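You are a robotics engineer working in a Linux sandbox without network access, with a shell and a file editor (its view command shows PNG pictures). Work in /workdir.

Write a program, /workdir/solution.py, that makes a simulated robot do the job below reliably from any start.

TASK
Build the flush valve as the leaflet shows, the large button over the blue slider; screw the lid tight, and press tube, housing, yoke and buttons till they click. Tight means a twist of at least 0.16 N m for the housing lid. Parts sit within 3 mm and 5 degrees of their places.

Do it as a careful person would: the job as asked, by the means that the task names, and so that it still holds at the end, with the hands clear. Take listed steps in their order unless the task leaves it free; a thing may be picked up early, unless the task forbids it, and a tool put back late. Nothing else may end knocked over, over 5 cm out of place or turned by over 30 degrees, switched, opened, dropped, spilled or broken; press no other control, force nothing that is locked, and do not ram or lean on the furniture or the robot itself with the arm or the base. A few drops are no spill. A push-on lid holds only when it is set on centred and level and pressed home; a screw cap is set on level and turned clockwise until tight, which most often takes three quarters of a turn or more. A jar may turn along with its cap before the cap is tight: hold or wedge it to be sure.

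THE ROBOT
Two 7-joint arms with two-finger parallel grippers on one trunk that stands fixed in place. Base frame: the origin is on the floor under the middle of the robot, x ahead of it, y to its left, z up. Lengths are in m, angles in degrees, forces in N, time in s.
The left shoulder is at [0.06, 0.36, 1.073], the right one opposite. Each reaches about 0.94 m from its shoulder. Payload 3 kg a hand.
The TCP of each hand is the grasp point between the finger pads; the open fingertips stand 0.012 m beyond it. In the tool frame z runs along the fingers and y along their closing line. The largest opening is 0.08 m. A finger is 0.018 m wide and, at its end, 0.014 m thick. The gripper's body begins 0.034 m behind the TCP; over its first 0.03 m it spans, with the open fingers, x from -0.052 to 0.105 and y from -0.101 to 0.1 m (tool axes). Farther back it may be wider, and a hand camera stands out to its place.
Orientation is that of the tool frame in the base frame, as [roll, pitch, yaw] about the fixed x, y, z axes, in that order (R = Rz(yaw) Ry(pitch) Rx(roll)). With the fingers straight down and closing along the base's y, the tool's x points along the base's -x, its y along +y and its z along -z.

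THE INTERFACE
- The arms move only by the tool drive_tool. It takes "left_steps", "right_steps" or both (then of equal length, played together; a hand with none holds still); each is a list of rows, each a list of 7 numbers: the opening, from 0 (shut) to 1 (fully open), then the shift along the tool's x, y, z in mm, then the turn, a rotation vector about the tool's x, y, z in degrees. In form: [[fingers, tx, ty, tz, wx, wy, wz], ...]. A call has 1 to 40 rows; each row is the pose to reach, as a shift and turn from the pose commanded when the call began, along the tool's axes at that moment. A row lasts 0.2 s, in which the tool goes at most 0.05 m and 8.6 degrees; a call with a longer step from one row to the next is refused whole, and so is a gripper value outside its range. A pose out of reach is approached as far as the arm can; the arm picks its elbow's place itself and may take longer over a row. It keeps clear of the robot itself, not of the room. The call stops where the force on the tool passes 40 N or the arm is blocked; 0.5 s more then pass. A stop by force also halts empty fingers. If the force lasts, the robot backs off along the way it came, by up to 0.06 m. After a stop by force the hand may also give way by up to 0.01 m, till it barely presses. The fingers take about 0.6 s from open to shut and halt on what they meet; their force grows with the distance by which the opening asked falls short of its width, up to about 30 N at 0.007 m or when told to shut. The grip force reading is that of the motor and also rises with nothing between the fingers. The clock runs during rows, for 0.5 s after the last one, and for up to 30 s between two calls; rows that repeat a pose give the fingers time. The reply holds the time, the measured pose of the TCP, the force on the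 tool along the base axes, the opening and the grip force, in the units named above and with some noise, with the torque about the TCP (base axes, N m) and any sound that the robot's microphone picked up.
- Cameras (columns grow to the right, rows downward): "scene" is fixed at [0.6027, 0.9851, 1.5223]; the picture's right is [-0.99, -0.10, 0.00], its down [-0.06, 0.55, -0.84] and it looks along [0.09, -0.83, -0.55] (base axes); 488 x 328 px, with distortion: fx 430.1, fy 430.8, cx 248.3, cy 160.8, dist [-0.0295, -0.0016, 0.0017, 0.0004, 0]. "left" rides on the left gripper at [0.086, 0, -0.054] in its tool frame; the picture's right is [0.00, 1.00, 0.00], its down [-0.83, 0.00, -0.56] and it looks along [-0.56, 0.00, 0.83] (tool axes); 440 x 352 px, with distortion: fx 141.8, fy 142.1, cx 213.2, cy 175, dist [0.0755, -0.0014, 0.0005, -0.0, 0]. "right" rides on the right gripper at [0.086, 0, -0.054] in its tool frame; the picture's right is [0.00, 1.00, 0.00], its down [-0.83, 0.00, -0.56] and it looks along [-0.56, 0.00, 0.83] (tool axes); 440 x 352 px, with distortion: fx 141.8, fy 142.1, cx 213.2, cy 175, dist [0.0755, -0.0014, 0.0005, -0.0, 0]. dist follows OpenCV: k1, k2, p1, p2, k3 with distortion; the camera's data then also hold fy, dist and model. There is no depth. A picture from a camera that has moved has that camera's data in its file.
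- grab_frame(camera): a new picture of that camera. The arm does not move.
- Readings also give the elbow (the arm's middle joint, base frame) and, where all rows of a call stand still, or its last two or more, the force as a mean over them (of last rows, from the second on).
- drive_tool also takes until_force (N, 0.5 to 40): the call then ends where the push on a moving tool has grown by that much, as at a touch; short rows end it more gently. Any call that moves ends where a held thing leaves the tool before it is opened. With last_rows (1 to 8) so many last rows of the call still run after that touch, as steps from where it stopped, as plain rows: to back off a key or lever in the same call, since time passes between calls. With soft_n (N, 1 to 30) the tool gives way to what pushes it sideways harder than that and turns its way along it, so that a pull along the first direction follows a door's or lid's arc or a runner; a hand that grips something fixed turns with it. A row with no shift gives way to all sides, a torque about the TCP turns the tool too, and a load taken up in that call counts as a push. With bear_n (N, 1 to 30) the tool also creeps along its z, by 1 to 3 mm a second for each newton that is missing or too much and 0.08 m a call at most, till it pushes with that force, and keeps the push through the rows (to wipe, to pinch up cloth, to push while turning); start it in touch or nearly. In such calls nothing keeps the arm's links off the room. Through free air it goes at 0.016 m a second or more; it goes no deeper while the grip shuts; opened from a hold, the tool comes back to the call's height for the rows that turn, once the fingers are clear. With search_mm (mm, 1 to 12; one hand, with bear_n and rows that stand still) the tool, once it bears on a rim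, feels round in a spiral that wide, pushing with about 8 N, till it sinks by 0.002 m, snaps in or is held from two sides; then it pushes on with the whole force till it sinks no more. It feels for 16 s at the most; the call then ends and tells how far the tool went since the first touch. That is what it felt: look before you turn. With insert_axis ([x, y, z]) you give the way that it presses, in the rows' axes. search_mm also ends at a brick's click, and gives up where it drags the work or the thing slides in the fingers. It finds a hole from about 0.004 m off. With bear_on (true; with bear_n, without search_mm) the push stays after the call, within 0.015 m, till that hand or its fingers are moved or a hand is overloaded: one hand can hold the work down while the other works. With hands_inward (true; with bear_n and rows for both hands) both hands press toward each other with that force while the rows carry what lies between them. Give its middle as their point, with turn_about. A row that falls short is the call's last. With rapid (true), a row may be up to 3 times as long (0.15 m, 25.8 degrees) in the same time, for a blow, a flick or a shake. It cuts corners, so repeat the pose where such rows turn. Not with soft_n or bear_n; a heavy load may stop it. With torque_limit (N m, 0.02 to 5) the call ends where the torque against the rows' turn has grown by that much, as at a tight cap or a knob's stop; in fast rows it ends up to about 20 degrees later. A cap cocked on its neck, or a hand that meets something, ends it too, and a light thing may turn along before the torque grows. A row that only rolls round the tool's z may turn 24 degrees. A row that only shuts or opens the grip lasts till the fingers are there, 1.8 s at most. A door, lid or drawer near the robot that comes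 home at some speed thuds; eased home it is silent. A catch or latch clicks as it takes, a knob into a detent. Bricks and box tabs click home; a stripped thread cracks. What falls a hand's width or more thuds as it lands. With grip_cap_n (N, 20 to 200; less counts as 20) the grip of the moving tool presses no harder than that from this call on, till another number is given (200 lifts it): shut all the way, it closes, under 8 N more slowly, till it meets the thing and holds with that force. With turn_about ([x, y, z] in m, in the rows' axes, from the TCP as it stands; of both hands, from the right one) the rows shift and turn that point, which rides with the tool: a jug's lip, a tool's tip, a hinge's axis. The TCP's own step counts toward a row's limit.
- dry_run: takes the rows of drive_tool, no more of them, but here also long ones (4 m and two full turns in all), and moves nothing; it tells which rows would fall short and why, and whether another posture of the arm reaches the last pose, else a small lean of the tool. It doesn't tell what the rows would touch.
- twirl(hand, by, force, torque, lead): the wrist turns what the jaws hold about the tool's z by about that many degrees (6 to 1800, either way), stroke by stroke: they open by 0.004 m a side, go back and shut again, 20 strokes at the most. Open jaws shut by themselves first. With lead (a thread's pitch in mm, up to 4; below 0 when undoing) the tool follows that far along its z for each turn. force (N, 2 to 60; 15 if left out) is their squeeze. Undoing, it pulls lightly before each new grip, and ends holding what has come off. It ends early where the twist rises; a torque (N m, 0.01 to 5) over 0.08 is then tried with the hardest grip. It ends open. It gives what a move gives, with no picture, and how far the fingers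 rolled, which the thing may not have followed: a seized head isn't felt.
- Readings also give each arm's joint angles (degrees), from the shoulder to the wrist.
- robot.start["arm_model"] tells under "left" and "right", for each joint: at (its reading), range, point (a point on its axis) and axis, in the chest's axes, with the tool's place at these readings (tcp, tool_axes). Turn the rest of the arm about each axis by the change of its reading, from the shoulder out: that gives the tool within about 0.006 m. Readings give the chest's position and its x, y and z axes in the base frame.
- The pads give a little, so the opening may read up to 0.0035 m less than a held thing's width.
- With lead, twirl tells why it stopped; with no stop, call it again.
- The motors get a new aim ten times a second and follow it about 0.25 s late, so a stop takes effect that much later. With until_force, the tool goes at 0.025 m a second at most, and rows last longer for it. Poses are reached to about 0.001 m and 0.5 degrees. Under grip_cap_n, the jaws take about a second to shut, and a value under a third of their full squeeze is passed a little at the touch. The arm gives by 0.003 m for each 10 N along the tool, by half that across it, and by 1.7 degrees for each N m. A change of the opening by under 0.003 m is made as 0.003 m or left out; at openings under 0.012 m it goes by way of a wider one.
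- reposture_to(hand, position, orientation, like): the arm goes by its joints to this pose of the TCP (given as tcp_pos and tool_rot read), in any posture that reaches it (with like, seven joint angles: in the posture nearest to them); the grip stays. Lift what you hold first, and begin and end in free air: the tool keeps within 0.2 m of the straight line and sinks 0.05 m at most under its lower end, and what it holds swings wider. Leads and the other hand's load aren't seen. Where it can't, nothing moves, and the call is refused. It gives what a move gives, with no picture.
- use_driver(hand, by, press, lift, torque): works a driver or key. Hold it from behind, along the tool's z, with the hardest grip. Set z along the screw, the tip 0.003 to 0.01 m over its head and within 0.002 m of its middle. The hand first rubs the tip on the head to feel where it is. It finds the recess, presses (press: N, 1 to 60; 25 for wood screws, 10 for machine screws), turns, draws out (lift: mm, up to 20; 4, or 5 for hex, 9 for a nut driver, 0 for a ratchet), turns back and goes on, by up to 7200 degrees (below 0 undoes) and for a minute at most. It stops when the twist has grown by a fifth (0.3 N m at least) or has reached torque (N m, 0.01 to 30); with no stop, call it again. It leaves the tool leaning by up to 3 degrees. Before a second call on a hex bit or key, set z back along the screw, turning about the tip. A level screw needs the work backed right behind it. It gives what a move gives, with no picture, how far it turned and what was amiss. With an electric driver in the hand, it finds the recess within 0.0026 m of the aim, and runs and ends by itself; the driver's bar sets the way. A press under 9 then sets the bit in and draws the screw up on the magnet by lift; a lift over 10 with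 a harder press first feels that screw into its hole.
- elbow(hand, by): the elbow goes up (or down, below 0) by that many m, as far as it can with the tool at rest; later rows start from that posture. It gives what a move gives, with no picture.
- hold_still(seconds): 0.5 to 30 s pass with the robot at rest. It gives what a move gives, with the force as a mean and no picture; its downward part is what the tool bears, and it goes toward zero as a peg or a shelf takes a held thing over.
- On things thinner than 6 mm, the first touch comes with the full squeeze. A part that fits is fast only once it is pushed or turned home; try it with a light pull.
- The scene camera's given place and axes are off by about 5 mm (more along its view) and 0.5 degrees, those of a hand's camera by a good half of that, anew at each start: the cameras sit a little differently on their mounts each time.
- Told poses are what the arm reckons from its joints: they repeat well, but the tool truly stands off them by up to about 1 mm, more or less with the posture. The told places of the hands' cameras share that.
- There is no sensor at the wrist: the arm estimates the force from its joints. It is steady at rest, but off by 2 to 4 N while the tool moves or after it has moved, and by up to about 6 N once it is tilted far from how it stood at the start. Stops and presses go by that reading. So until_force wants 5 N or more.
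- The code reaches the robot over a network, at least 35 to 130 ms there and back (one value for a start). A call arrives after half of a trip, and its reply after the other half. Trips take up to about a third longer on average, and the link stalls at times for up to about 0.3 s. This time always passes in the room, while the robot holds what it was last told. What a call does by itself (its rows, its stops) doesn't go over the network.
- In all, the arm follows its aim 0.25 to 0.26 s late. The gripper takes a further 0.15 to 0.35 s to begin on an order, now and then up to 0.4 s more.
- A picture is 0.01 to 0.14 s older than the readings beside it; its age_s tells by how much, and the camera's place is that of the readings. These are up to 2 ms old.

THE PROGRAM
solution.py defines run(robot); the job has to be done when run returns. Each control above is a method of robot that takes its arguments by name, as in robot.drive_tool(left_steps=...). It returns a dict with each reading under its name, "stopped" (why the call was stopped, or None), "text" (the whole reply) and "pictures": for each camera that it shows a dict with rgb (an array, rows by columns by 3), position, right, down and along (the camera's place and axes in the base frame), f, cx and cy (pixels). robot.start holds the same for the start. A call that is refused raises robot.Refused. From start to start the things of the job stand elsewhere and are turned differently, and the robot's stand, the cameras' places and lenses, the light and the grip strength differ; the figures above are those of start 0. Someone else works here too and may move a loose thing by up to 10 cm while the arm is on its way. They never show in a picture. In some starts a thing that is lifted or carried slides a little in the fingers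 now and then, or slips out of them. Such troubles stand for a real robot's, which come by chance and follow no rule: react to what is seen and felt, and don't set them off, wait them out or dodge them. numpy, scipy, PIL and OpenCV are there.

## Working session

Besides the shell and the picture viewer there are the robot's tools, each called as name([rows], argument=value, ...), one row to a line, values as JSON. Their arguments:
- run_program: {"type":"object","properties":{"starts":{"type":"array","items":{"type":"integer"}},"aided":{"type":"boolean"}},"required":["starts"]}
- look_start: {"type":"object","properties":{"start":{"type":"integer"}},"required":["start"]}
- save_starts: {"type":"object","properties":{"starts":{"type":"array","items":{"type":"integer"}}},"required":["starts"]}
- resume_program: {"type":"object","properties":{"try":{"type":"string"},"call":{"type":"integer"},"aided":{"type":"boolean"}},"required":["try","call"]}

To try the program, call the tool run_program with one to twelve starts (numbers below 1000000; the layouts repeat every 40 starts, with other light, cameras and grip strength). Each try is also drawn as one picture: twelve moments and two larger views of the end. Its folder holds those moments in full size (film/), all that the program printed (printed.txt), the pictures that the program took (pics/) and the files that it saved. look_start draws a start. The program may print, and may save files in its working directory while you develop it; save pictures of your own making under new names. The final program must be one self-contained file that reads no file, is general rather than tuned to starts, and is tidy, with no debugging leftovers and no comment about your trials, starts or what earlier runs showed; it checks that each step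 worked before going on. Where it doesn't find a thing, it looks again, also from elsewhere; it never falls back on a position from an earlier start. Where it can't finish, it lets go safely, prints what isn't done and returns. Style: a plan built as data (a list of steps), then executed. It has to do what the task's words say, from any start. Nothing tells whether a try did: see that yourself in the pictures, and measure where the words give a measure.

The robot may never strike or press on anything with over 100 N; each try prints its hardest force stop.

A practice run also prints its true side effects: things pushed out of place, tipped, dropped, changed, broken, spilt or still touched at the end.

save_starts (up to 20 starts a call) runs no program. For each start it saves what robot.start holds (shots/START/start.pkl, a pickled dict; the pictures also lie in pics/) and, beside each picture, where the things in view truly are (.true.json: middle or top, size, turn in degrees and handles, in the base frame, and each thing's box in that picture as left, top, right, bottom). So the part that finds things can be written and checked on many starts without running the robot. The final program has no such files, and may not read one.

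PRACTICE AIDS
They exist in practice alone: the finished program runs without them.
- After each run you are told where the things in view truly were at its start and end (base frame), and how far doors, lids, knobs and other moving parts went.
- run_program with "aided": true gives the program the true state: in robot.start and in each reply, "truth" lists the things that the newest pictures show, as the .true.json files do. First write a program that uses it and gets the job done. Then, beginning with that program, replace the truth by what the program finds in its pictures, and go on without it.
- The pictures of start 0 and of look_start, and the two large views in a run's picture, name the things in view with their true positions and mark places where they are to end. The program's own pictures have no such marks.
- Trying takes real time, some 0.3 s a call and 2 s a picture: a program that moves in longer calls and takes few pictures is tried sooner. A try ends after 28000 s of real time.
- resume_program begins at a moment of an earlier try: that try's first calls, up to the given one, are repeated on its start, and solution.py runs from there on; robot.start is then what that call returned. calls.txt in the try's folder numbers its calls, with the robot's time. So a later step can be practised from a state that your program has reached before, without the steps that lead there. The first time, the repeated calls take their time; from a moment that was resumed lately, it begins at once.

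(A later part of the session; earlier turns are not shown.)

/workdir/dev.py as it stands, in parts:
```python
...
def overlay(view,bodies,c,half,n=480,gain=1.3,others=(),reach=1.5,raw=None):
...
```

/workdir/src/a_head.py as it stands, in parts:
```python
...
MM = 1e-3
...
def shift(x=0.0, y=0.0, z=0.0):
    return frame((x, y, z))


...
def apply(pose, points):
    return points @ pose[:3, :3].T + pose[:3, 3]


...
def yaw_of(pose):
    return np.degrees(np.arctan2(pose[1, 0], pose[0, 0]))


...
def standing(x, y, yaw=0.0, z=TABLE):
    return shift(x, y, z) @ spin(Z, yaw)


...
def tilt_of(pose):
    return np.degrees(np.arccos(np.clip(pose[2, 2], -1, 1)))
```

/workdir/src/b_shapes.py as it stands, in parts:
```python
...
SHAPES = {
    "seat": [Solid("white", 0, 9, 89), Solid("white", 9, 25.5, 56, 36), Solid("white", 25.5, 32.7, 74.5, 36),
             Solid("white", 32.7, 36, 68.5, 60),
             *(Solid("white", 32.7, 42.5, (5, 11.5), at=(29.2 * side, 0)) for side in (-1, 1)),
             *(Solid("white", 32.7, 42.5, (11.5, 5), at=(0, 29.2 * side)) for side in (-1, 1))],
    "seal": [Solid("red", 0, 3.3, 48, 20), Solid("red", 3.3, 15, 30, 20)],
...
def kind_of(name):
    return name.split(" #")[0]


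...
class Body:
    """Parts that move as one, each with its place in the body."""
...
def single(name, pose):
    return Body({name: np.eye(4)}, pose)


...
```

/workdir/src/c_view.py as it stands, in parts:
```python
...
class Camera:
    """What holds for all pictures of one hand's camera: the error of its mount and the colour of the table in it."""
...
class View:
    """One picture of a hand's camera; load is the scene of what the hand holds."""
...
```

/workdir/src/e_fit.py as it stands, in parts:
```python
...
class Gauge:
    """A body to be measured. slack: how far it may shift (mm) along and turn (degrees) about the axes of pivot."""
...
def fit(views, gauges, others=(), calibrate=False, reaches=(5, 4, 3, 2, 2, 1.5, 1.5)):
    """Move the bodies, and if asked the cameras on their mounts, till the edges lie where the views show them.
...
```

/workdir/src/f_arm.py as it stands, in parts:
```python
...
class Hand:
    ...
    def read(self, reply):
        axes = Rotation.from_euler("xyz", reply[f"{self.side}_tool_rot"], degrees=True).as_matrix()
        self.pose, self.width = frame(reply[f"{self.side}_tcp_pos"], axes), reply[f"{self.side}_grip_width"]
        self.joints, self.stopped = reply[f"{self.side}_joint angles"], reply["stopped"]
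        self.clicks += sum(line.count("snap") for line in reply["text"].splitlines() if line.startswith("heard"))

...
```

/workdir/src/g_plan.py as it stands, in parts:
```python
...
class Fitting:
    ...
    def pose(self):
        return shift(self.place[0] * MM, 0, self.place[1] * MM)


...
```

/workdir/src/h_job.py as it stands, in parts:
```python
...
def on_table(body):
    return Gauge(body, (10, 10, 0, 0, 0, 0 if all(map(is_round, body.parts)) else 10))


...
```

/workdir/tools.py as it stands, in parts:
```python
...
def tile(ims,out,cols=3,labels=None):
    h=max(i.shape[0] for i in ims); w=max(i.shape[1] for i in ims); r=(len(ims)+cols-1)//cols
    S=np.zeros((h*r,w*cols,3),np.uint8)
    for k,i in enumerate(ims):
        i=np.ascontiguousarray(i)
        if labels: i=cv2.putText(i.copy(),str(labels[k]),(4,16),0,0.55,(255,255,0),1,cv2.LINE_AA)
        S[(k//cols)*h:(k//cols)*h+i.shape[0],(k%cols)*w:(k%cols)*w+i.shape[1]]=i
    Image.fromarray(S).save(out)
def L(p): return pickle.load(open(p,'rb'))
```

View /workdir/runs/021_start50/film.png

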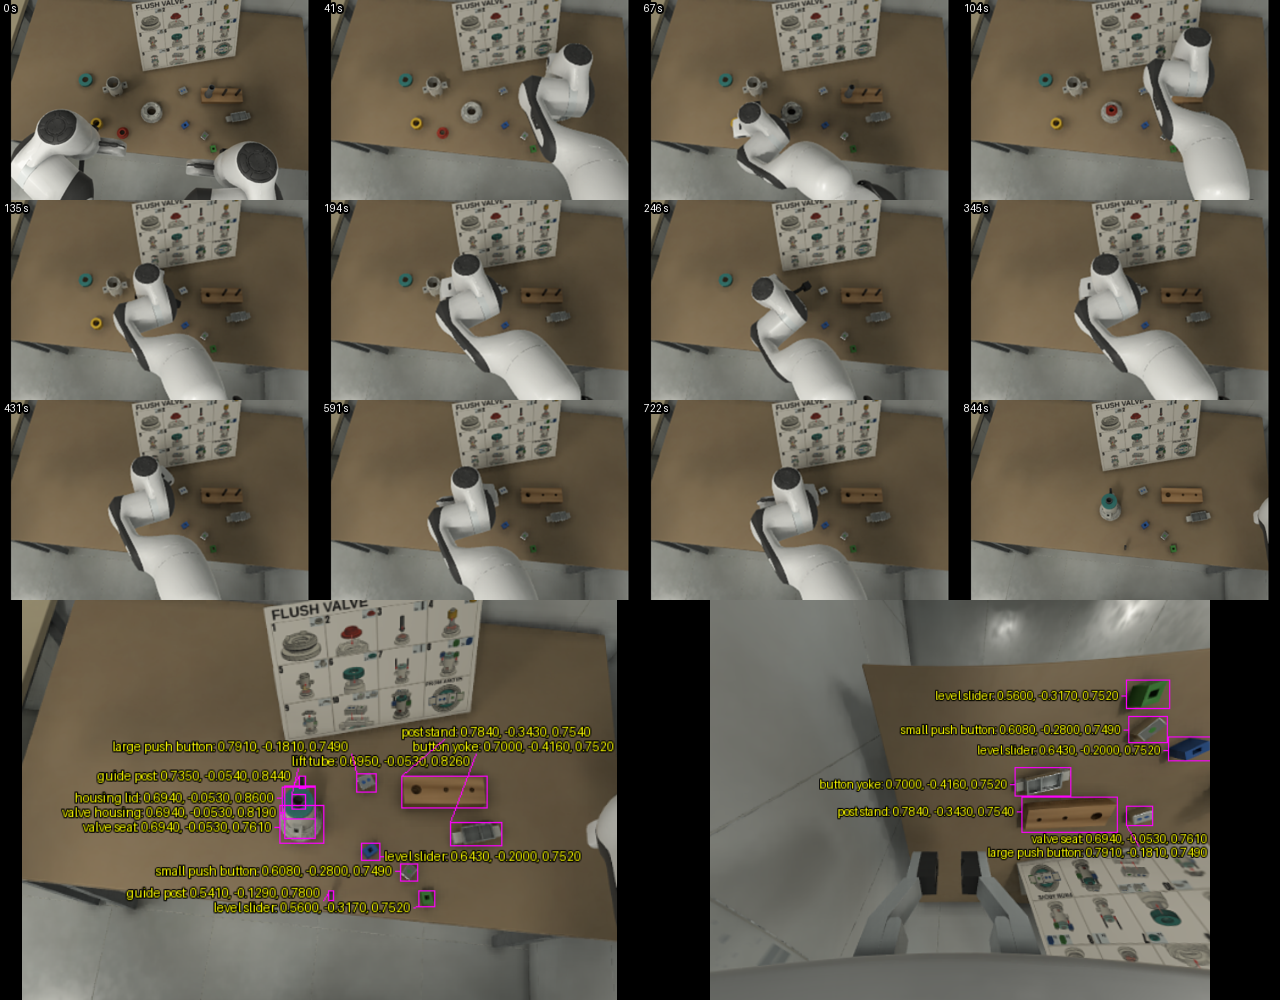

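```bash
cd /workdir; cat runs/021_start46/pics/004_left.json | head -c 700; echo; cat >> dev.py <<'E'
class Run:
    def __init__(s,name):
        s.dir=f'/workdir/runs/{name}'; s.rec=L(s.dir+'/rec.pkl'); s.fits=s.rec['fits']; s.calls=s.rec['calls']
    def view(s,call,side,cam,tool=None,width=None,load=()):
        pic=json.load(open(f'{s.dir}/pics/{call:03d}_{side}.json')); pic=pic.get('camera',pic) if isinstance(pic.get('camera'),dict) else pic
        pic['rgb']=np.array(Image.open(f'{s.dir}/pics/{call:03d}_{side}.png').convert('RGB'))
        v=View(pic,cam,tool,width,load); v.call=call; return v
    def views(s,i):
        cams={}; out=[]
        for (call,tool,width),side,err,table,cert in s.fits[i]['views']:
            if side not in cams: c=cams[side]=Camera(); c.error,c.tables,c.certainty,c.side=err.copy(),[table],cert.copy(),side
            out.append(s.view(call,side,cams[side],tool,width))
        return out
    def bodies(s,i,after=False): return [Body(dict(p),(s.fits[i]['after'][k][0] if after else P).copy()) for k,(p,P,_,_) in enumerate(s.fits[i]['gauges'])]
    def others(s,i): return [(SHAPES[k],P) for k,P in s.fits[i]['others']]
    def truth(s,i,name): return s.fits[i]['truth'].get(name)
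E
cat > t5.py <<'E'
from dev import *
for run in ['021_start46','021_start45','021_start50']:
    R=Run(run)
    for i in range(len(R.fits)):
        if list(R.bodies(i)[0].parts)==['seat'] and len(R.fits[i]['views'])==3: break
    vs=R.views(i); b=R.bodies(i,True)[0]; t=R.truth(i,'seat')[0]
    print(run,i,t['yaw'])
    for yaw in range(-135,-45,10):
        g=on_table(single('seat',standing(*b.pose[:2,3],yaw))); fit(vs,[g],R.others(i)); print(yaw,round(yaw_of(g.body.pose),1),round(g.score,3),end=' | ')
    print()
    if run.endswith('46'):
        b.pose=standing(*b.pose[:2,3],t['yaw'])
        tile([overlay(v,[b],b.pose[:3,3]+Z*.025,0.06,420) for v in vs]+[overlay(v,[],b.pose[:3,3]+Z*.025,0.06,420) for v in vs],'tmp/a.png')
E
python3 t5.py
```

```text
{"position": [0.6724, 0.0679, 1.0042], "right": [-0.9493, 0.3143, -0.0008], "down": [0.2593, 0.7847, 0.563], "along": [0.1775, 0.5343, -0.8265], "f": 141.8, "cx": 213.2, "cy": 175.0, "fy": 142.1, "dist": [0.0755, -0.0014, 0.0005, -0.0, 0], "model": "radial", "age_s": 0.087}
021_start46 1 -119.0
-135 -134.5 0.636 | -125 -124.2 0.668 | -115 -119.3 0.663 | -105 -114.5 0.653 | -95 -91.4 0.633 | -85 -85.7 0.619 | -75 -77.1 0.625 | -65 -66.8 0.612 | -55 -53.0 0.604 | 
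021_start45 1 -110.0
-135 -133.8 0.656 | -125 -124.7 0.667 | -115 -111.5 0.708 | -105 -111.0 0.717 | -95 -105.9 0.701 | -85 -83.6 0.643 | -75 -79.7 0.625 | -65 -67.6 0.623 | -55 -57.8 0.621 | 
021_start50 1 -127.0
-135 -131.8 0.645 | -125 -125.8 0.649 | -115 -124.9 0.619 | -105 -108.0 0.587 | -95 -85.1 0.586 | -85 -80.7 0.588 | -75 -74.7 0.586 | -65 -61.6 0.585 | -55 -49.8 0.623 | 
```

View /workdir/tmp/a.png

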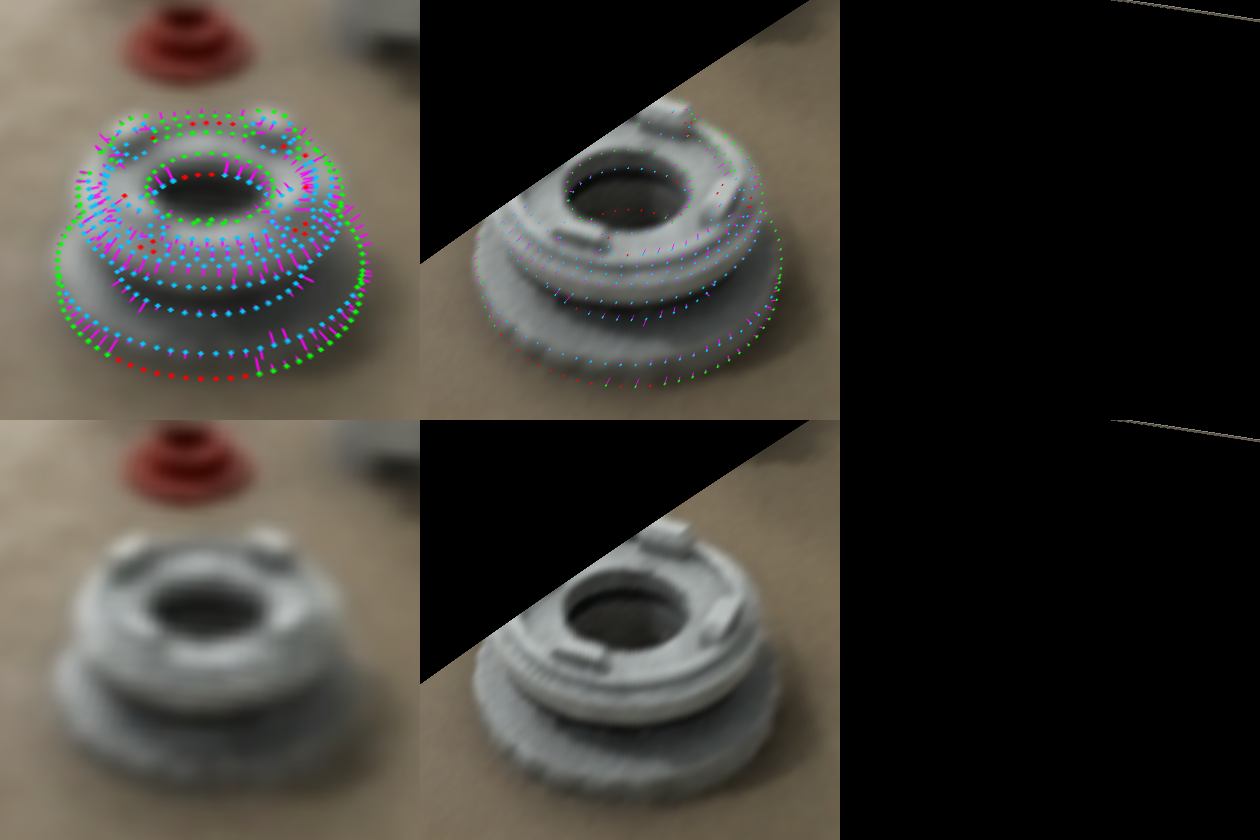

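```bash
cd /workdir; ls runs/021_start46/pics | grep png | head -24 | tr '\n' ' '; head -8 runs/021_start46/calls.txt; head -32 runs/021_start46/trace.txt | grep '^   #' | cut -c1-120; python3 -c "
from dev import *
R=Run('021_start46'); print([v[0][0] for v in R.fits[1]['views']], [i+1 for i,c in enumerate(R.calls[:40]) if c[0]=='grab_frame'])
for v in R.views(1): print(v.eye, v.hand[1][:3,3])
"
```

```text
000_left.png 000_right.png 000_scene.png 004_left.png 006_left.png 008_left.png 011_left.png 016_right.png 019_right.png 021_right.png 023_right.png 027_right.png 030_right.png 032_right.png 034_right.png 037_right.png 039_right.png 042_right.png 047_right.png 049_right.png 054_right.png 058_right.png 074_right.png 084_right.png 1 3.4 s drive_tool
2 7.4 s drive_tool
3 7.5 s grab_frame
4 9.5 s drive_tool
5 9.6 s grab_frame
6 11.5 s drive_tool
7 11.7 s grab_frame
8 13.6 s drive_tool
   #1 t3 r n14  p[0.6302, -0.6, 0.9998] F[0.0, -0.7, -0.4] Tz-0.09 w0.0802 q7 -25  
   #2 t7 l n17  p[0.7, 0.1497, 0.9498] F[0.4, -1.1, -0.6] Tz0.07 w0.0802 q7 88  
   #4 t10 l n7  p[0.6997, 0.1499, 0.9501] F[0.7, -0.4, 0.5] Tz-0.02 w0.0802 q7 4  
   #6 t12 l n7  p[0.6993, 0.1501, 0.9499] F[-0.3, -1.2, -0.2] Tz0.05 w0.0802 q7 -81  
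   #8 t14 l n7  p[0.6996, 0.1497, 0.9494] F[0.1, -1.0, 0.7] Tz0.01 w0.0802 q7 -165  
   #10 t18 l n20  p[0.6563, 0.4338, 1.0002] F[1.0, -1.2, -0.3] Tz0.0 w0.0802 q7 -77  
   #11 t22 l n14  p[0.6296, 0.5999, 1.0003] F[1.4, -0.9, -0.1] Tz-0.04 w0.0802 q7 -22  
   #12 t26 r n20  p[0.6999, -0.1001, 0.9504] F[1.3, 0.4, 2.1] Tz0.01 w0.0802 q7 89  
   #14 t28 r n7  p[0.7, -0.0999, 0.9498] F[0.2, 1.0, 0.3] Tz0.03 w0.0802 q7 4  
   #16 t30 r n7  p[0.6997, -0.0998, 0.9499] F[1.5, -0.5, -0.5] Tz0.01 w0.0802 q7 -80  
   #18 t32 r n7  p[0.7003, -0.1001, 0.9505] F[0.1, 0.5, -0.5] Tz0.03 w0.0802 q7 -164  
   #20 t34 r n1 {'hand': 'right', 'by': 0.15} p[0.6995, -0.0997, 0.9501] F[0.1, 1.0, -1.9] Tz-0.01 w0.0802 q7 -171  
   #21 t37 r n12  p[0.7209, -0.3301, 0.95] F[0.5, -0.9, -2.1] Tz0.03 w0.0802 q7 -175  
   #23 t39 r n7  p[0.7207, -0.33, 0.9493] F[0.7, -0.2, -1.6] Tz0.01 w0.0802 q7 -89  
   #25 t41 r n7  p[0.7206, -0.3303, 0.95] F[-0.8, 0.5, -2.1] Tz-0.04 w0.0802 q7 -4  
   #27 t43 r n7  p[0.7202, -0.3307, 0.9501] F[0.2, 0.5, -0.8] Tz-0.1 w0.0802 q7 80  
   #29 t47 r n16  p[0.6599, -0.0667, 0.8126] F[0.6, -0.5, -0.4] Tz-0.03 w0.0802 q7 67  
[30, 32, 34] [3, 5, 7, 9, 13, 15, 17, 19, 22, 24, 26, 28, 30, 32, 34, 38, 40]
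[ 0.72628463 -0.41210709  1.00622697] [ 0.6599 -0.0667  0.8126]
[ 0.63779543 -0.33507966  1.0067268 ] [ 0.6603 -0.0671  0.8126]
[ 0.71391058 -0.24709968  1.00671505] [ 0.6601 -0.0667  0.8125]
```

```bash
cd /workdir; for r in 45 46 50; do ls runs/021_start$r/pics/*.png | wc -l; grep -c grab_frame runs/021_start$r/calls.txt; done
python3 - <<'E'
import re
s=open('/workdir/dev.py').read()
s=s.replace("""pic=json.load(open(f'{s.dir}/pics/{call:03d}_{side}.json')); pic=pic.get('camera',pic) if isinstance(pic.get('camera'),dict) else pic
        pic['rgb']=np.array(Image.open(f'{s.dir}/pics/{call:03d}_{side}.png').convert('RGB'))""","""files=sorted((f for f in glob.glob(s.dir+'/pics/*.png') if '/000_' not in f),key=lambda f:int(os.path.basename(f).split('_')[0]))
        f=files[[i+1 for i,c in enumerate(s.calls) if c[0]=='grab_frame'].index(call)]
        pic=json.load(open(f[:-3]+'json')); pic['rgb']=np.array(Image.open(f).convert('RGB'))
        assert np.linalg.norm(np.array(pic['position'])-apply(tool,np.array([.086,0,-.054])))<0.012,(f,call)""")
open('/workdir/dev.py','w').write(s)
E
python3 t5.py
```

```text
71
68
74
71
83
80
021_start46 1 -119.0
-135 -129.2 0.61 | -125 -119.2 0.646 | -115 -118.8 0.643 | -105 -112.3 0.629 | -95 -96.2 0.58 | -85 -88.2 0.559 | -75 -75.5 0.547 | -65 -62.3 0.555 | -55 -56.5 0.558 | 
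021_start45 1 -110.0
-135 -132.3 0.601 | -125 -120.5 0.633 | -115 -110.6 0.676 | -105 -110.5 0.681 | -95 -99.9 0.645 | -85 -88.4 0.591 | -75 -75.7 0.582 | -65 -64.4 0.571 | -55 -57.3 0.583 | 
021_start50 1 -127.0
-135 -128.0 0.567 | -125 -127.1 0.567 | -115 -124.4 0.561 | -105 -104.9 0.497 | -95 -97.7 0.465 | -85 -85.1 0.464 | -75 -72.7 0.482 | -65 -65.2 0.494 | -55 -49.8 0.536 | 
```

```bash
cd /workdir; cat > t6.py <<'E'
from dev import *
import sys
def held_fits(R):
    for i,f in enumerate(R.fits):
        if len(f['gauges'])==1 and abs(f['gauges'][0][2][1]-0.0002)<1e-9: yield i
def err(R,i,b):
    n,=b.parts; ts=R.truth(i,'slider' if 'slider' in n else kind_of(n))
    if not ts: return None
    c=apply(b.pose,Z*SHAPES[kind_of(n)][-1].z[1]/2); t=min(ts,key=lambda t:np.linalg.norm(c-t['centre'])); return np.round((c-t['centre'])*1000,1)
if __name__=='__main__':
  for run in ['021_start50','021_start45']:
    R=Run(run)
    for i in held_fits(R):
        vs=R.views(i); tool=vs[0].hand[1]; out=[]
        for dz in (0,-3,3,-6):
            b=R.bodies(i)[0]; b.pose=shift(z=dz*MM)@b.pose
            g=Gauge(b,(3,0.2,4,0.2,3,0),tool); fit(vs,[g],R.others(i),reaches=(4,3,2,1.5,1.5))
            out.append(f'{err(R,i,b)} t{tilt_of(b.pose):.1f} {g.score:.2f}')
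        print(i,list(b.parts)[0],'|'.join(out))
E
python3 t6.py
```

```text
4 seal [-1.5  0.3 -1.2] t1.0 0.44|[-1.5  0.3 -1.2] t1.1 0.46|[-2.5  0.1 -1.8] t0.8 0.41|[-1.6  0.3 -6.4] t0.1 0.12
5 seal [-3.1 -0.2 -2.4] t1.5 0.40|[-3.5 -0.3 -2.6] t1.3 0.41|[-2.9 -0.2 -2.2] t1.5 0.40|[ 2.   0.5 -5.4] t0.9 0.21
11 tube [-0.5  0.3 -2. ] t1.1 0.70|[-0.5  0.3 -2. ] t1.1 0.71|[-0.7 -0.3 -0.7] t0.3 0.66|[-0.4  0.2 -6. ] t0.5 0.27
12 tube [-0.7  0.7 -1.4] t1.1 0.68|[-0.7  0.8 -1.5] t1.1 0.69|[-0.7  0.7 -1.4] t1.1 0.68|[-0.7  0.8 -3. ] t0.8 0.39
18 float [ 0.2  0.1 -1. ] t0.5 0.61|[-1.2  1.6 -1.4] t6.8 0.41|[ 0.4 -0.2 -0.8] t1.2 0.59|[-0.4  0.9 -5.8] t0.8 0.25
19 float [ 0.  -1.  -2.2] t0.5 0.70|[ 0.  -1.1 -2.2] t0.4 0.73|[-0.  -1.  -2.1] t0.5 0.71|[ 1.3 -3.6 -6.7] t6.0 0.33
25 housing [-0.6 -0.3 -0.9] t0.4 0.55|[-0.4 -0.2 -1.6] t0.7 0.51|[-0.6 -0.2 -0.6] t0.2 0.55|[-0.5 -0.2 -1.7] t0.7 0.51
26 housing [ 0.3 -1.5 -0.1] t0.7 0.52|[ 0.3 -1.5 -0.2] t0.6 0.52|[ 0.5 -1.8  2. ] t0.9 0.44|[ 0.4 -1.6 -0.5] t1.7 0.47
32 lid [ 0.5 -2.  -1.2] t0.4 0.57|[ 0.4 -0.6 -1.1] t1.7 0.45|[ 0.6 -1.7 -0.9] t0.4 0.66|[ 0.2 -1.5 -5.2] t4.4 0.23
33 lid [ 0.9 -1.9 -1.9] t0.2 0.80|[ 0.9 -2.  -2. ] t0.1 0.81|[ 1.1 -0.8 -0.6] t0.3 0.75|[ 0.5 -1.8 -4.2] t5.2 0.42
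36 lid [ 1.4  1.3 -2.2] t0.3 0.67|[-2.6 -2.7 -0.3] t1.7 0.39|[ 1.2  1.1 -2. ] t0.1 0.67|[-3.9 -4.  -0.5] t4.1 0.41
37 lid [ 1.  -0.  -2.5] t1.6 0.63|[ 1.1  0.  -2.6] t1.6 0.63|[ 1.  -0.1 -2.4] t1.5 0.64|[-2.6 -2.6 -4.2] t10.5 0.47
170 post #1 [ 0.3  0.2 -0.2] t0.5 0.83|[ 0.3 -0.3 -0.7] t0.5 0.82|[0.3 0.2 3.2] t0.5 0.83|[ 0.3  0.  -5.5] t0.5 0.79
171 post #1 [-1.3  0.1 -0.3] t0.6 0.57|[-0.7  0.3 -0.7] t0.7 0.56|[-1.2  0.2  3. ] t0.5 0.49|[-1.1  0.2 -5.7] t0.5 0.47
177 post #2 [-1.4 -0.6  1.2] t0.5 0.86|[-1.2 -0.6 -0.7] t0.3 0.88|[-2.  -0.6  1.6] t0.4 0.86|[-1.7 -0.7 -6.1] t0.4 0.79
178 post #2 [-2.1 -0.3  3. ] t0.6 0.90|[-0.9 -0.1 -0.3] t0.7 0.93|[-2.5 -0.4  3.5] t0.3 0.91|[-3.3 -0.6 -3.8] t1.5 0.91
180 post #2 [-1.8 -0.9  3.4] t0.5 0.84|[-0.7 -0.7  0.2] t1.0 0.85|[-2.2 -1.   3.8] t0.3 0.84|[-0.  -0.5 -1.4] t1.5 0.80
182 post #2 [-1.9 -1.1  3. ] t0.3 0.88|[-0.6 -0.8 -0.8] t1.4 0.87|[-3.5 -1.5  7.3] t2.3 0.84|[ 0.5 -0.5 -4.1] t2.9 0.86
184 post #2 [-1.1 -1.1  2.4] t0.6 0.90|[ 0.2 -0.8 -1.2] t1.1 0.91|[-1.5 -1.1  2.8] t0.4 0.90|[ 1.3 -0.5 -4.4] t2.6 0.91
186 post #2 [-1.   0.1 -1. ] t0.5 0.87|[-0.7  0.2 -1.3] t0.2 0.88|[-2.3 -0.2  2.5] t1.0 0.87|[ 0.4  0.4 -4.6] t1.8 0.81
188 post #2 [-0.6 -0.3 -1.9] t0.4 0.91|[-0.3 -0.2 -2.1] t0.2 0.91|[-1.9 -0.6  1.6] t1.4 0.88|[ 0.7  0.1 -5. ] t1.4 0.85
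4 seal [ 0.4  0.8 -1.1] t0.5 0.60|[ 0.1  1.3 -1.7] t0.3 0.55|[ 0.5  0.7 -1.1] t0.7 0.59|[ 0.8  0.2 -6. ] t0.2 0.22
5 seal [-0.3  1.9 -2.6] t0.4 0.47|[-0.8  3.  -3.6] t2.5 0.48|[-0.2  1.5 -2.3] t0.1 0.51|[-1.6  4.5 -8.9] t4.0 0.27
11 tube [ 1.  -1.1 -1.2] t0.3 0.54|[ 1.  -1.1 -1.2] t0.2 0.57|[ 1.4 -1.3  0.7] t1.0 0.48|[ 0.6 -1.1 -5.8] t0.6 0.34
12 tube [ 1.  -0.7 -1.8] t0.9 0.68|[ 0.9 -0.7 -2. ] t0.9 0.68|[ 3.6 -0.2  2.8] t1.0 0.62|[ 1.5 -0.6 -6. ] t1.5 0.48
18 float [-0.3 -0.4 -0.1] t0.3 0.65|[ 0.8 -0.7 -0.6] t0.6 0.64|[ 0.4 -0.6 -0.4] t0.4 0.69|[ 0.1 -0.6 -5.8] t0.7 0.36
19 float [ 2.  -0.8 -1.6] t0.1 0.83|[ 2.  -0.8 -1.6] t0.1 0.81|[ 1.8 -0.8 -1.5] t0.1 0.80|[ 4.2 -2.8 -7.3] t6.0 0.28
25 housing [0.1 0.3 0.6] t0.9 0.62|[0.3 0.3 0.3] t0.8 0.56|[0.3 0.3 0.5] t0.3 0.54|[-0.   0.3 -5.3] t1.2 0.28
26 housing [0.1 1.1 0.3] t0.5 0.58|[ 0.6  0.6 -0.7] t0.4 0.54|[0.8 0.4 0.5] t1.9 0.41|[ 0.4  0.7 -3.7] t3.3 0.34
32 lid [-0.6 -1.9 -1. ] t0.2 0.75|[-0.5  0.6 -0.8] t3.1 0.54|[-0.6 -1.8 -0.9] t0.1 0.78|[-0.6  1.8 -2.3] t3.5 0.35
33 lid [-1.1 -1.8 -1.6] t0.2 0.72|[-1.2 -1.8 -1.6] t0.2 0.71|[-1.  -0.9 -0.3] t1.1 0.72|[-1.2 -2.4 -3.8] t5.2 0.44
36 lid [ 0.3 -0.4 -1.3] t0.5 0.73|[ 3.1 -0.5 -0.8] t1.7 0.54|[ 0.6 -0.3 -1.1] t0.6 0.70|[ 3.9 -0.6 -1.7] t4.6 0.47
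40 lid [ 0.6 -0.2 -0.2] t0.6 0.44|[-0.7  1.6 -0.5] t3.6 0.40|[0.2 0.3 1.1] t2.1 0.42|[  1.1  -1.6 -10.1] t1.0 0.29
41 lid [ 1.4 -0.8 -0.6] t0.5 0.49|[ 1.6 -1.2 -1. ] t1.2 0.51|[0.9 0.3 1.3] t3.1 0.38|[ 1.6 -1.4 -6.4] t1.3 0.19
47 lid [ 1.8  0.5 -0.4] t1.3 0.47|[ 2.3  1.8 -2.3] t3.9 0.46|[ 0.3 -3.   3.2] t3.4 0.47|[  2.2   1.1 -13.3] t0.7 0.53
48 lid [ 1.   0.2 -0.1] t1.4 0.45|[ 1.6  1.8 -2.4] t1.9 0.39|[ 0.6 -0.8  1.5] t2.0 0.37|[ 1.   0.3 -9.7] t0.5 0.30
50 lid [ 1.9  0.4 -1.1] t1.3 0.45|[ 2.   0.7 -1.4] t1.6 0.41|[ 1.1 -1.4  1.7] t1.9 0.40|[  1.7   0.5 -11.1] t1.3 0.28
52 lid [ 0.9  0.4 -0.9] t2.2 0.47|[ 1.1  1.2 -1.9] t0.7 0.46|[ 0.3 -1.6  2.1] t1.9 0.31|[ 1.   1.1 -8.8] t0.6 0.24
```

```bash
cd /workdir; for r in 019_start42 021_start45 021_start50; do echo == $r; awk '/^INSERT/{p=1;print} /^VERIFY|^!!|^TIGHTEN/{p=0} p&&/until_force|search/' runs/$r/trace.txt | cut -c1-200 | sed 's/stopped in row/S/; s/(right hand): the force on the tool changed.*//' | head -42; done
```

```text
== 019_start42
INSERT seal cpu24
   #64 t120 r n7 {'until_force': 7} p[0.6881, -0.0675, 0.7923] F[-0.8, -1.3, 2.3] Tz0.0 w0.0237 q7 1  
   #65 t121 r n1 {'until_force': 7} p[0.688, -0.0672, 0.7922] F[-0.1, -1.9, 5.0] Tz-0.02 w0.024 q7 1  
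INSERT tube cpu25
   #89 t164 r n9 {'until_force': 7} p[0.6876, -0.0669, 0.8574] F[-0.6, -4.1, 4.3] Tz0.21 w0.023 q7 95  
   #90 t165 r n2 {'until_force': 7} p[0.6877, -0.0668, 0.8573] F[-1.9, -3.8, 9.5] Tz0.19 w0.023 q7 95  
   #91 t168 r n26 {'until_force': 26} p[0.6887, -0.0667, 0.8567] F[-0.1, -0.8, 1.9] Tz0.2 w0.023 q7 95 ['heard: snap'] S 16 
INSERT float cpu26
   #112 t206 r n32 {'until_force': 7} p[0.6896, -0.0674, 0.8438] F[-0.9, -0.8, 0.2] Tz0.04 w0.0429 q7 -146  
INSERT housing cpu27
   #135 t247 r n40 {'until_force': 7} p[0.688, -0.0674, 0.8686] F[-0.9, -1.0, -1.0] Tz0.25 w0.0573 q7 80  
   #136 t250 r n13 {'until_force': 7} p[0.6886, -0.0675, 0.8481] F[-0.8, -1.6, 2.3] Tz0.16 w0.0573 q7 80  S 13 
   #137 t252 r n3 {'until_force': 7} p[0.6887, -0.0674, 0.8476] F[-2.8, -1.3, 8.3] Tz0.13 w0.0573 q7 80  
   #138 t256 r n28 {'until_force': 30} p[0.6904, -0.0668, 0.846] F[-1.8, -1.0, 3.3] Tz0.08 w0.0573 q7 80 ['heard: snap'] S 20 
   #139 t260 r n26 {'until_force': 30} p[0.6903, -0.0667, 0.846] F[0.5, -0.7, 2.0] Tz0.18 w0.0573 q7 80  S 18 
INSERT lid cpu30
   #178 t335 r n10 {'until_force': 7} p[0.6914, -0.0668, 0.876] F[-1.0, -2.0, -1.7] Tz0.08 w0.0566 q7 -29  S 10 
   #179 t336 r n2 {'until_force': 7} p[0.6914, -0.0668, 0.8759] F[-2.1, -2.7, 2.2] Tz0.08 w0.0566 q7 -29  
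== 021_start45
INSERT seal cpu50
   #49 t79 r n7 {'until_force': 7} p[0.7246, -0.0652, 0.7925] F[-0.5, -1.9, 4.3] Tz0.24 w0.0259 q7 -88  
   #50 t81 r n1 {'until_force': 7} p[0.7247, -0.0649, 0.7917] F[-0.8, -1.4, 6.6] Tz0.2 w0.0259 q7 -88  
INSERT tube cpu51
   #75 t130 r n9 {'until_force': 7} p[0.7266, -0.0645, 0.8673] F[-0.4, -0.4, 0.6] Tz0.11 w0.0232 q7 -153  S 6 
   #76 t132 r n6 {'until_force': 7} p[0.7266, -0.0645, 0.8585] F[-0.3, -1.4, 4.2] Tz0.16 w0.0232 q7 -153  
   #77 t133 r n2 {'until_force': 7} p[0.7266, -0.0646, 0.8585] F[-0.5, -1.4, 9.0] Tz0.17 w0.0232 q7 -153  
   #78 t138 r n26 {'until_force': 26} p[0.7276, -0.0644, 0.8576] F[-1.1, -0.6, 4.8] Tz0.12 w0.0232 q7 -153 ['heard: snap'] S 19 
INSERT float cpu52
   #101 t185 r n32 {'until_force': 7} p[0.7242, -0.0643, 0.8451] F[0.0, 0.1, 3.2] Tz0.13 w0.0424 q7 48  
INSERT housing cpu53
   #123 t233 r n40 {'until_force': 7} p[0.7255, -0.0658, 0.8686] F[-0.4, -0.2, 0.9] Tz0.15 w0.0572 q7 66  
   #124 t237 r n13 {'until_force': 7} p[0.7267, -0.0666, 0.848] F[-1.5, 1.0, 2.4] Tz0.05 w0.0572 q7 66  S 13 
   #125 t238 r n3 {'until_force': 7} p[0.7254, -0.0658, 0.8473] F[-1.4, -0.1, 7.2] Tz0.0 w0.0572 q7 66  
   #126 t243 r n27 {'until_force': 30} p[0.7261, -0.0653, 0.8463] F[-0.5, 0.1, 3.8] Tz-0.04 w0.0572 q7 66 ['heard: snap'] S 20 
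INSERT lid cpu55
INSERT lid cpu55
INSERT lid cpu56
   #187 t362 r n10 {'until_force': 7} p[0.7268, -0.0654, 0.8789] F[-1.2, -0.6, 3.0] Tz0.15 w0.0572 q7 79  S 10 
   #188 t364 r n3 {'until_force': 7} p[0.7273, -0.0652, 0.8788] F[-1.4, -0.4, 2.9] Tz0.12 w0.0572 q7 79  S 3 
   #189 t382 r n6 {'bear_n': 8, 'search_mm': 3} p[0.7271, -0.0624, 0.8784] F[-3.5, -0.3, 11.0] Tz0.12 w0.057 q7 80 ['the right tool went since the first touch: [-0.0002, 0.003, -0.0004]'] 
   #190 t383 r n3 {'until_force': 7} p[0.7273, -0.0624, 0.8784] F[-1.0, 0.1, 3.7] Tz0.07 w0.057 q7 79  S 3 
   #191 t401 r n6 {'bear_n': 8, 'search_mm': 5} p[0.7255, -0.0673, 0.878] F[2.2, -2.3, 8.3] Tz-0.02 w0.057 q7 79 ['the right tool went since the first touch: [-0.0022, -0.0046, -0.0003]'] 
   #192 t403 r n3 {'until_force': 7} p[0.7256, -0.0676, 0.878] F[0.2, 0.4, 1.1] Tz-0.02 w0.057 q7 79  S 3 
INSERT lid cpu57
   #214 t442 r n10 {'until_force': 7} p[0.7293, -0.0632, 0.8796] F[-1.2, -1.1, 2.0] Tz0.01 w0.0572 q7 -42  S 10 
   #215 t444 r n3 {'until_force': 7} p[0.7291, -0.0632, 0.8796] F[-1.6, -0.2, 1.9] Tz0.02 w0.0572 q7 -42  S 3 
   #216 t461 r n6 {'bear_n': 8, 'search_mm': 3} p[0.7323, -0.0639, 0.879] F[-0.2, 1.1, 8.5] Tz0.12 w0.0572 q7 -40 ['the right tool went since the first touch: [0.003, -0.0006, -0.0006]'] 
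   #217 t463 r n3 {'until_force': 7} p[0.7325, -0.0642, 0.879] F[0.4, -0.9, 2.7] Tz0.03 w0.0572 q7 -41  S 3 
   #218 t480 r n6 {'bear_n': 8, 'search_mm': 5} p[0.7297, -0.0688, 0.8786] F[1.1, -1.5, 10.0] Tz0.0 w0.0572 q7 -41 ['the right tool went since the first touch: [-0.0027, -0.005, -0.0003]'] 
   #219 t482 r n3 {'until_force': 7} p[0.7292, -0.0685, 0.8786] F[-0.3, -0.9, 3.5] Tz0.06 w0.0572 q7 -41  S 3 
INSERT lid cpu58
   #226 t494 r n10 {'until_force': 7} p[0.7295, -0.0644, 0.8887] F[0.2, 1.7, 0.5] Tz0.08 w0.0572 q7 -41  S 6 
   #227 t495 r n8 {'until_force': 7} p[0.7291, -0.0642, 0.8886] F[-0.2, 2.0, 0.6] Tz0.04 w0.0572 q7 -41  S 4 
   #228 t513 r n6 {'bear_n': 8, 'search_mm': 3} p[0.7305, -0.0622, 0.8888] F[-1.3, -1.2, 8.0] Tz0.06 w0.0572 q7 -40 ['the right tool went since the first touch: [0.001, 0.0017, 0.0002]'] 
   #229 t515 r n8 {'until_force': 7} p[0.7303, -0.0617, 0.8884] F[1.2, 0.1, 2.3] Tz0.02 w0.0572 q7 -40  S 4 
   #230 t532 r n6 {'bear_n': 8, 'search_mm': 5} p[0.7282, -0.0665, 0.8894] F[2.9, 2.7, 9.4] Tz0.19 w0.0572 q7 -40 ['the right tool went since the first touch: [-0.0023, -0.0048, 0.001]'] 
   #231 t534 r n8 {'until_force': 7} p[0.7275, -0.0664, 0.8891] F[1.9, 2.3, 3.1] Tz0.18 w0.0572 q7 -40  S 5 
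== 021_start50
INSERT seal cpu58
   #51 t84 r n8 {'until_force': 7} p[0.6844, -0.0606, 0.7925] F[1.6, -1.4, 2.8] Tz0.03 w0.0259 q7 -150  
   #52 t85 r n1 {'until_force': 7} p[0.6838, -0.06, 0.7914] F[2.0, -2.4, 4.0] Tz0.01 w0.0259 q7 -150  
INSERT tube cpu59
   #74 t126 r n8 {'until_force': 7} p[0.6844, -0.0611, 0.8675] F[0.1, -2.1, -0.1] Tz-0.02 w0.0229 q7 -58  S 5 
   #75 t128 r n6 {'until_force': 7} p[0.6837, -0.061, 0.8586] F[0.9, -1.3, 5.8] Tz-0.02 w0.0229 q7 -57  
   #76 t129 r n2 {'until_force': 7} p[0.6845, -0.061, 0.8586] F[-0.7, -1.0, 10.3] Tz0.0 w0.0229 q7 -58  
   #77 t134 r n26 {'until_force': 26} p[0.6879, -0.0601, 0.8573] F[1.7, -0.9, 3.6] Tz0.06 w0.0229 q7 -58 ['heard: snap'] S 18 
INSERT float cpu60
   #99 t182 r n32 {'until_force': 7} p[0.6869, -0.0587, 0.8446] F[1.1, -2.5, -0.5] Tz0.03 w0.0422 q7 80  
INSERT housing cpu61
   #123 t232 r n40 {'until_force': 7} p[0.6858, -0.0577, 0.8704] F[2.6, -0.3, 0.7] Tz-0.11 w0.057 q7 -85  
   #124 t236 r n13 {'until_force': 7} p[0.6861, -0.0577, 0.8478] F[2.7, -1.3, 6.1] Tz0.0 w0.057 q7 -84  
   #125 t237 r n2 {'until_force': 7} p[0.6862, -0.0575, 0.8477] F[1.4, -2.2, 12.0] Tz-0.01 w0.057 q7 -84  
   #126 t242 r n27 {'until_force': 30} p[0.6881, -0.0569, 0.8449] F[1.0, 0.1, 1.5] Tz-0.13 w0.057 q7 -84 ['heard: snap'] S 19 (right hand): the force on the tool passed its limit
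   #127 t246 r n24 {'until_force': 30} p[0.6881, -0.0568, 0.8451] F[0.8, -0.1, 2.5] Tz-0.07 w0.057 q7 -84  S 18 
INSERT lid cpu63
   #166 t330 r n9 {'until_force': 7} p[0.6862, -0.0569, 0.876] F[2.0, -0.9, 2.5] Tz-0.1 w0.057 q7 -16  
   #167 t331 r n1 {'until_force': 7} p[0.6862, -0.057, 0.876] F[1.9, 0.5, 4.7] Tz-0.12 w0.057 q7 -16  
INSERT post #1 cpu84
   #259 t545 r n10 {'until_force': 7} p[0.7391, -0.0409, 0.8741] F[1.3, -1.2, 2.7] Tz0.01 w0.0074 q7 8  
   #260 t546 r n1 {'until_force': 7} p[0.7393, -0.0409, 0.8741] F[0.7, -1.4, 4.7] Tz0.0 w0.0074 q7 8  
INSERT post #2 cpu86
   #285 t595 r n11 {'until_force': 7} p[0.6591, -0.0589, 0.8903] F[1.8, -1.6, 0.3] Tz0.01 w0.0074 q7 9  S 5 
   #286 t596 r n9 {'until_force': 7} p[0.6591, -0.0588, 0.8901] F[1.8, -2.2, 0.4] Tz0.12 w0.0074 q7 9  S 4 
   #287 t601 r n6 {'bear_n': 8, 'search_mm': 3} p[0.6589, -0.0583, 0.8774] F[0.6, -1.1, 0.8] Tz0.0 w0.0074 q7 9 ['the right tool went since the first touch: [-0.0003, 0.0003, -0.0126]'] S
   #288 t602 r n3 {'until_force': 7} p[0.659, -0.0582, 0.8774] F[2.0, -1.4, 0.2] Tz0.01 w0.0074 q7 9  S 3 
   #289 t620 r n6 {'bear_n': 8, 'search_mm': 5} p[0.6548, -0.0551, 0.8769] F[3.5, -4.0, 8.1] Tz0.11 w0.0074 q7 10 ['the right tool went since the first touch: [-0.0044, 0.0034, -0.0003]'] 
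   #290 t621 r n3 {'until_force': 7} p[0.6545, -0.0547, 0.877] F[5.1, -3.4, 2.4] Tz-0.07 w0.0074 q7 10  S 3 
INSERT post #2 cpu86
   #298 t635 r n10 {'until_force': 7} p[0.6593, -0.0587, 0.891] F[2.5, -1.5, 0.6] Tz-0.08 w0.0074 q7 10  S 4 
   #299 t652 r n6 {'bear_n': 8, 'search_mm': 3} p[0.6568, -0.0566, 0.8906] F[0.7, -3.8, 7.6] Tz-0.03 w0.0074 q7 12 ['the right tool went since the first touch: [-0.0028, 0.0021, -0.0003]'] 
   #300 t654 r n10 {'until_force': 7} p[0.6567, -0.0569, 0.8907] F[1.5, -0.3, 1.7] Tz-0.01 w0.0074 q7 11  S 3 
   #301 t671 r n6 {'bear_n': 8, 'search_mm': 5} p[0.6592, -0.0611, 0.8908] F[3.8, -0.3, 7.2] Tz0.05 w0.0074 q7 10 ['the right tool went since the first touch: [0.0027, -0.0053, -0.0001]'] 
   #302 t673 r n10 {'until_force': 7} p[0.6589, -0.0616, 0.8908] F[3.4, -1.6, 1.6] Tz0.08 w0.0074 q7 11  S 4 
INSERT post #2 cpu87
   #310 t686 r n10 {'until_force': 7} p[0.6594, -0.059, 0.8908] F[2.2, 0.3, -1.9] Tz-0.07 w0.0074 q7 11  S 4 
   #311 t703 r n6 {'bear_n': 8, 'search_mm': 3} p[0.6586, -0.0555, 0.8903] F[-0.8, -5.4, 10.6] Tz-0.03 w0.0074 q7 10 ['the right tool went since the first touch: [-0.0008, 0.0033, -0.0003]'] 
   #312 t705 r n10 {'until_force': 7} p[0.6589, -0.0553, 0.8904] F[2.7, 0.8, 0.3] Tz-0.03 w0.0074 q7 11  S 5 
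   #313 t722 r n6 {'bear_n': 8, 'search_mm': 5} p[0.6612, -0.0603, 0.8903] F[3.0, 2.0, 8.6] Tz-0.01 w0.0074 q7 11 ['the right tool went since the first touch: [0.0025, -0.0049, 0.0]'] 
   #314 t724 r n10 {'until_force': 7} p[0.6614, -0.0611, 0.8901] F[3.7, -1.1, 1.6] Tz-0.16 w0.0074 q7 11  S 4 
INSERT post #2 cpu87
```

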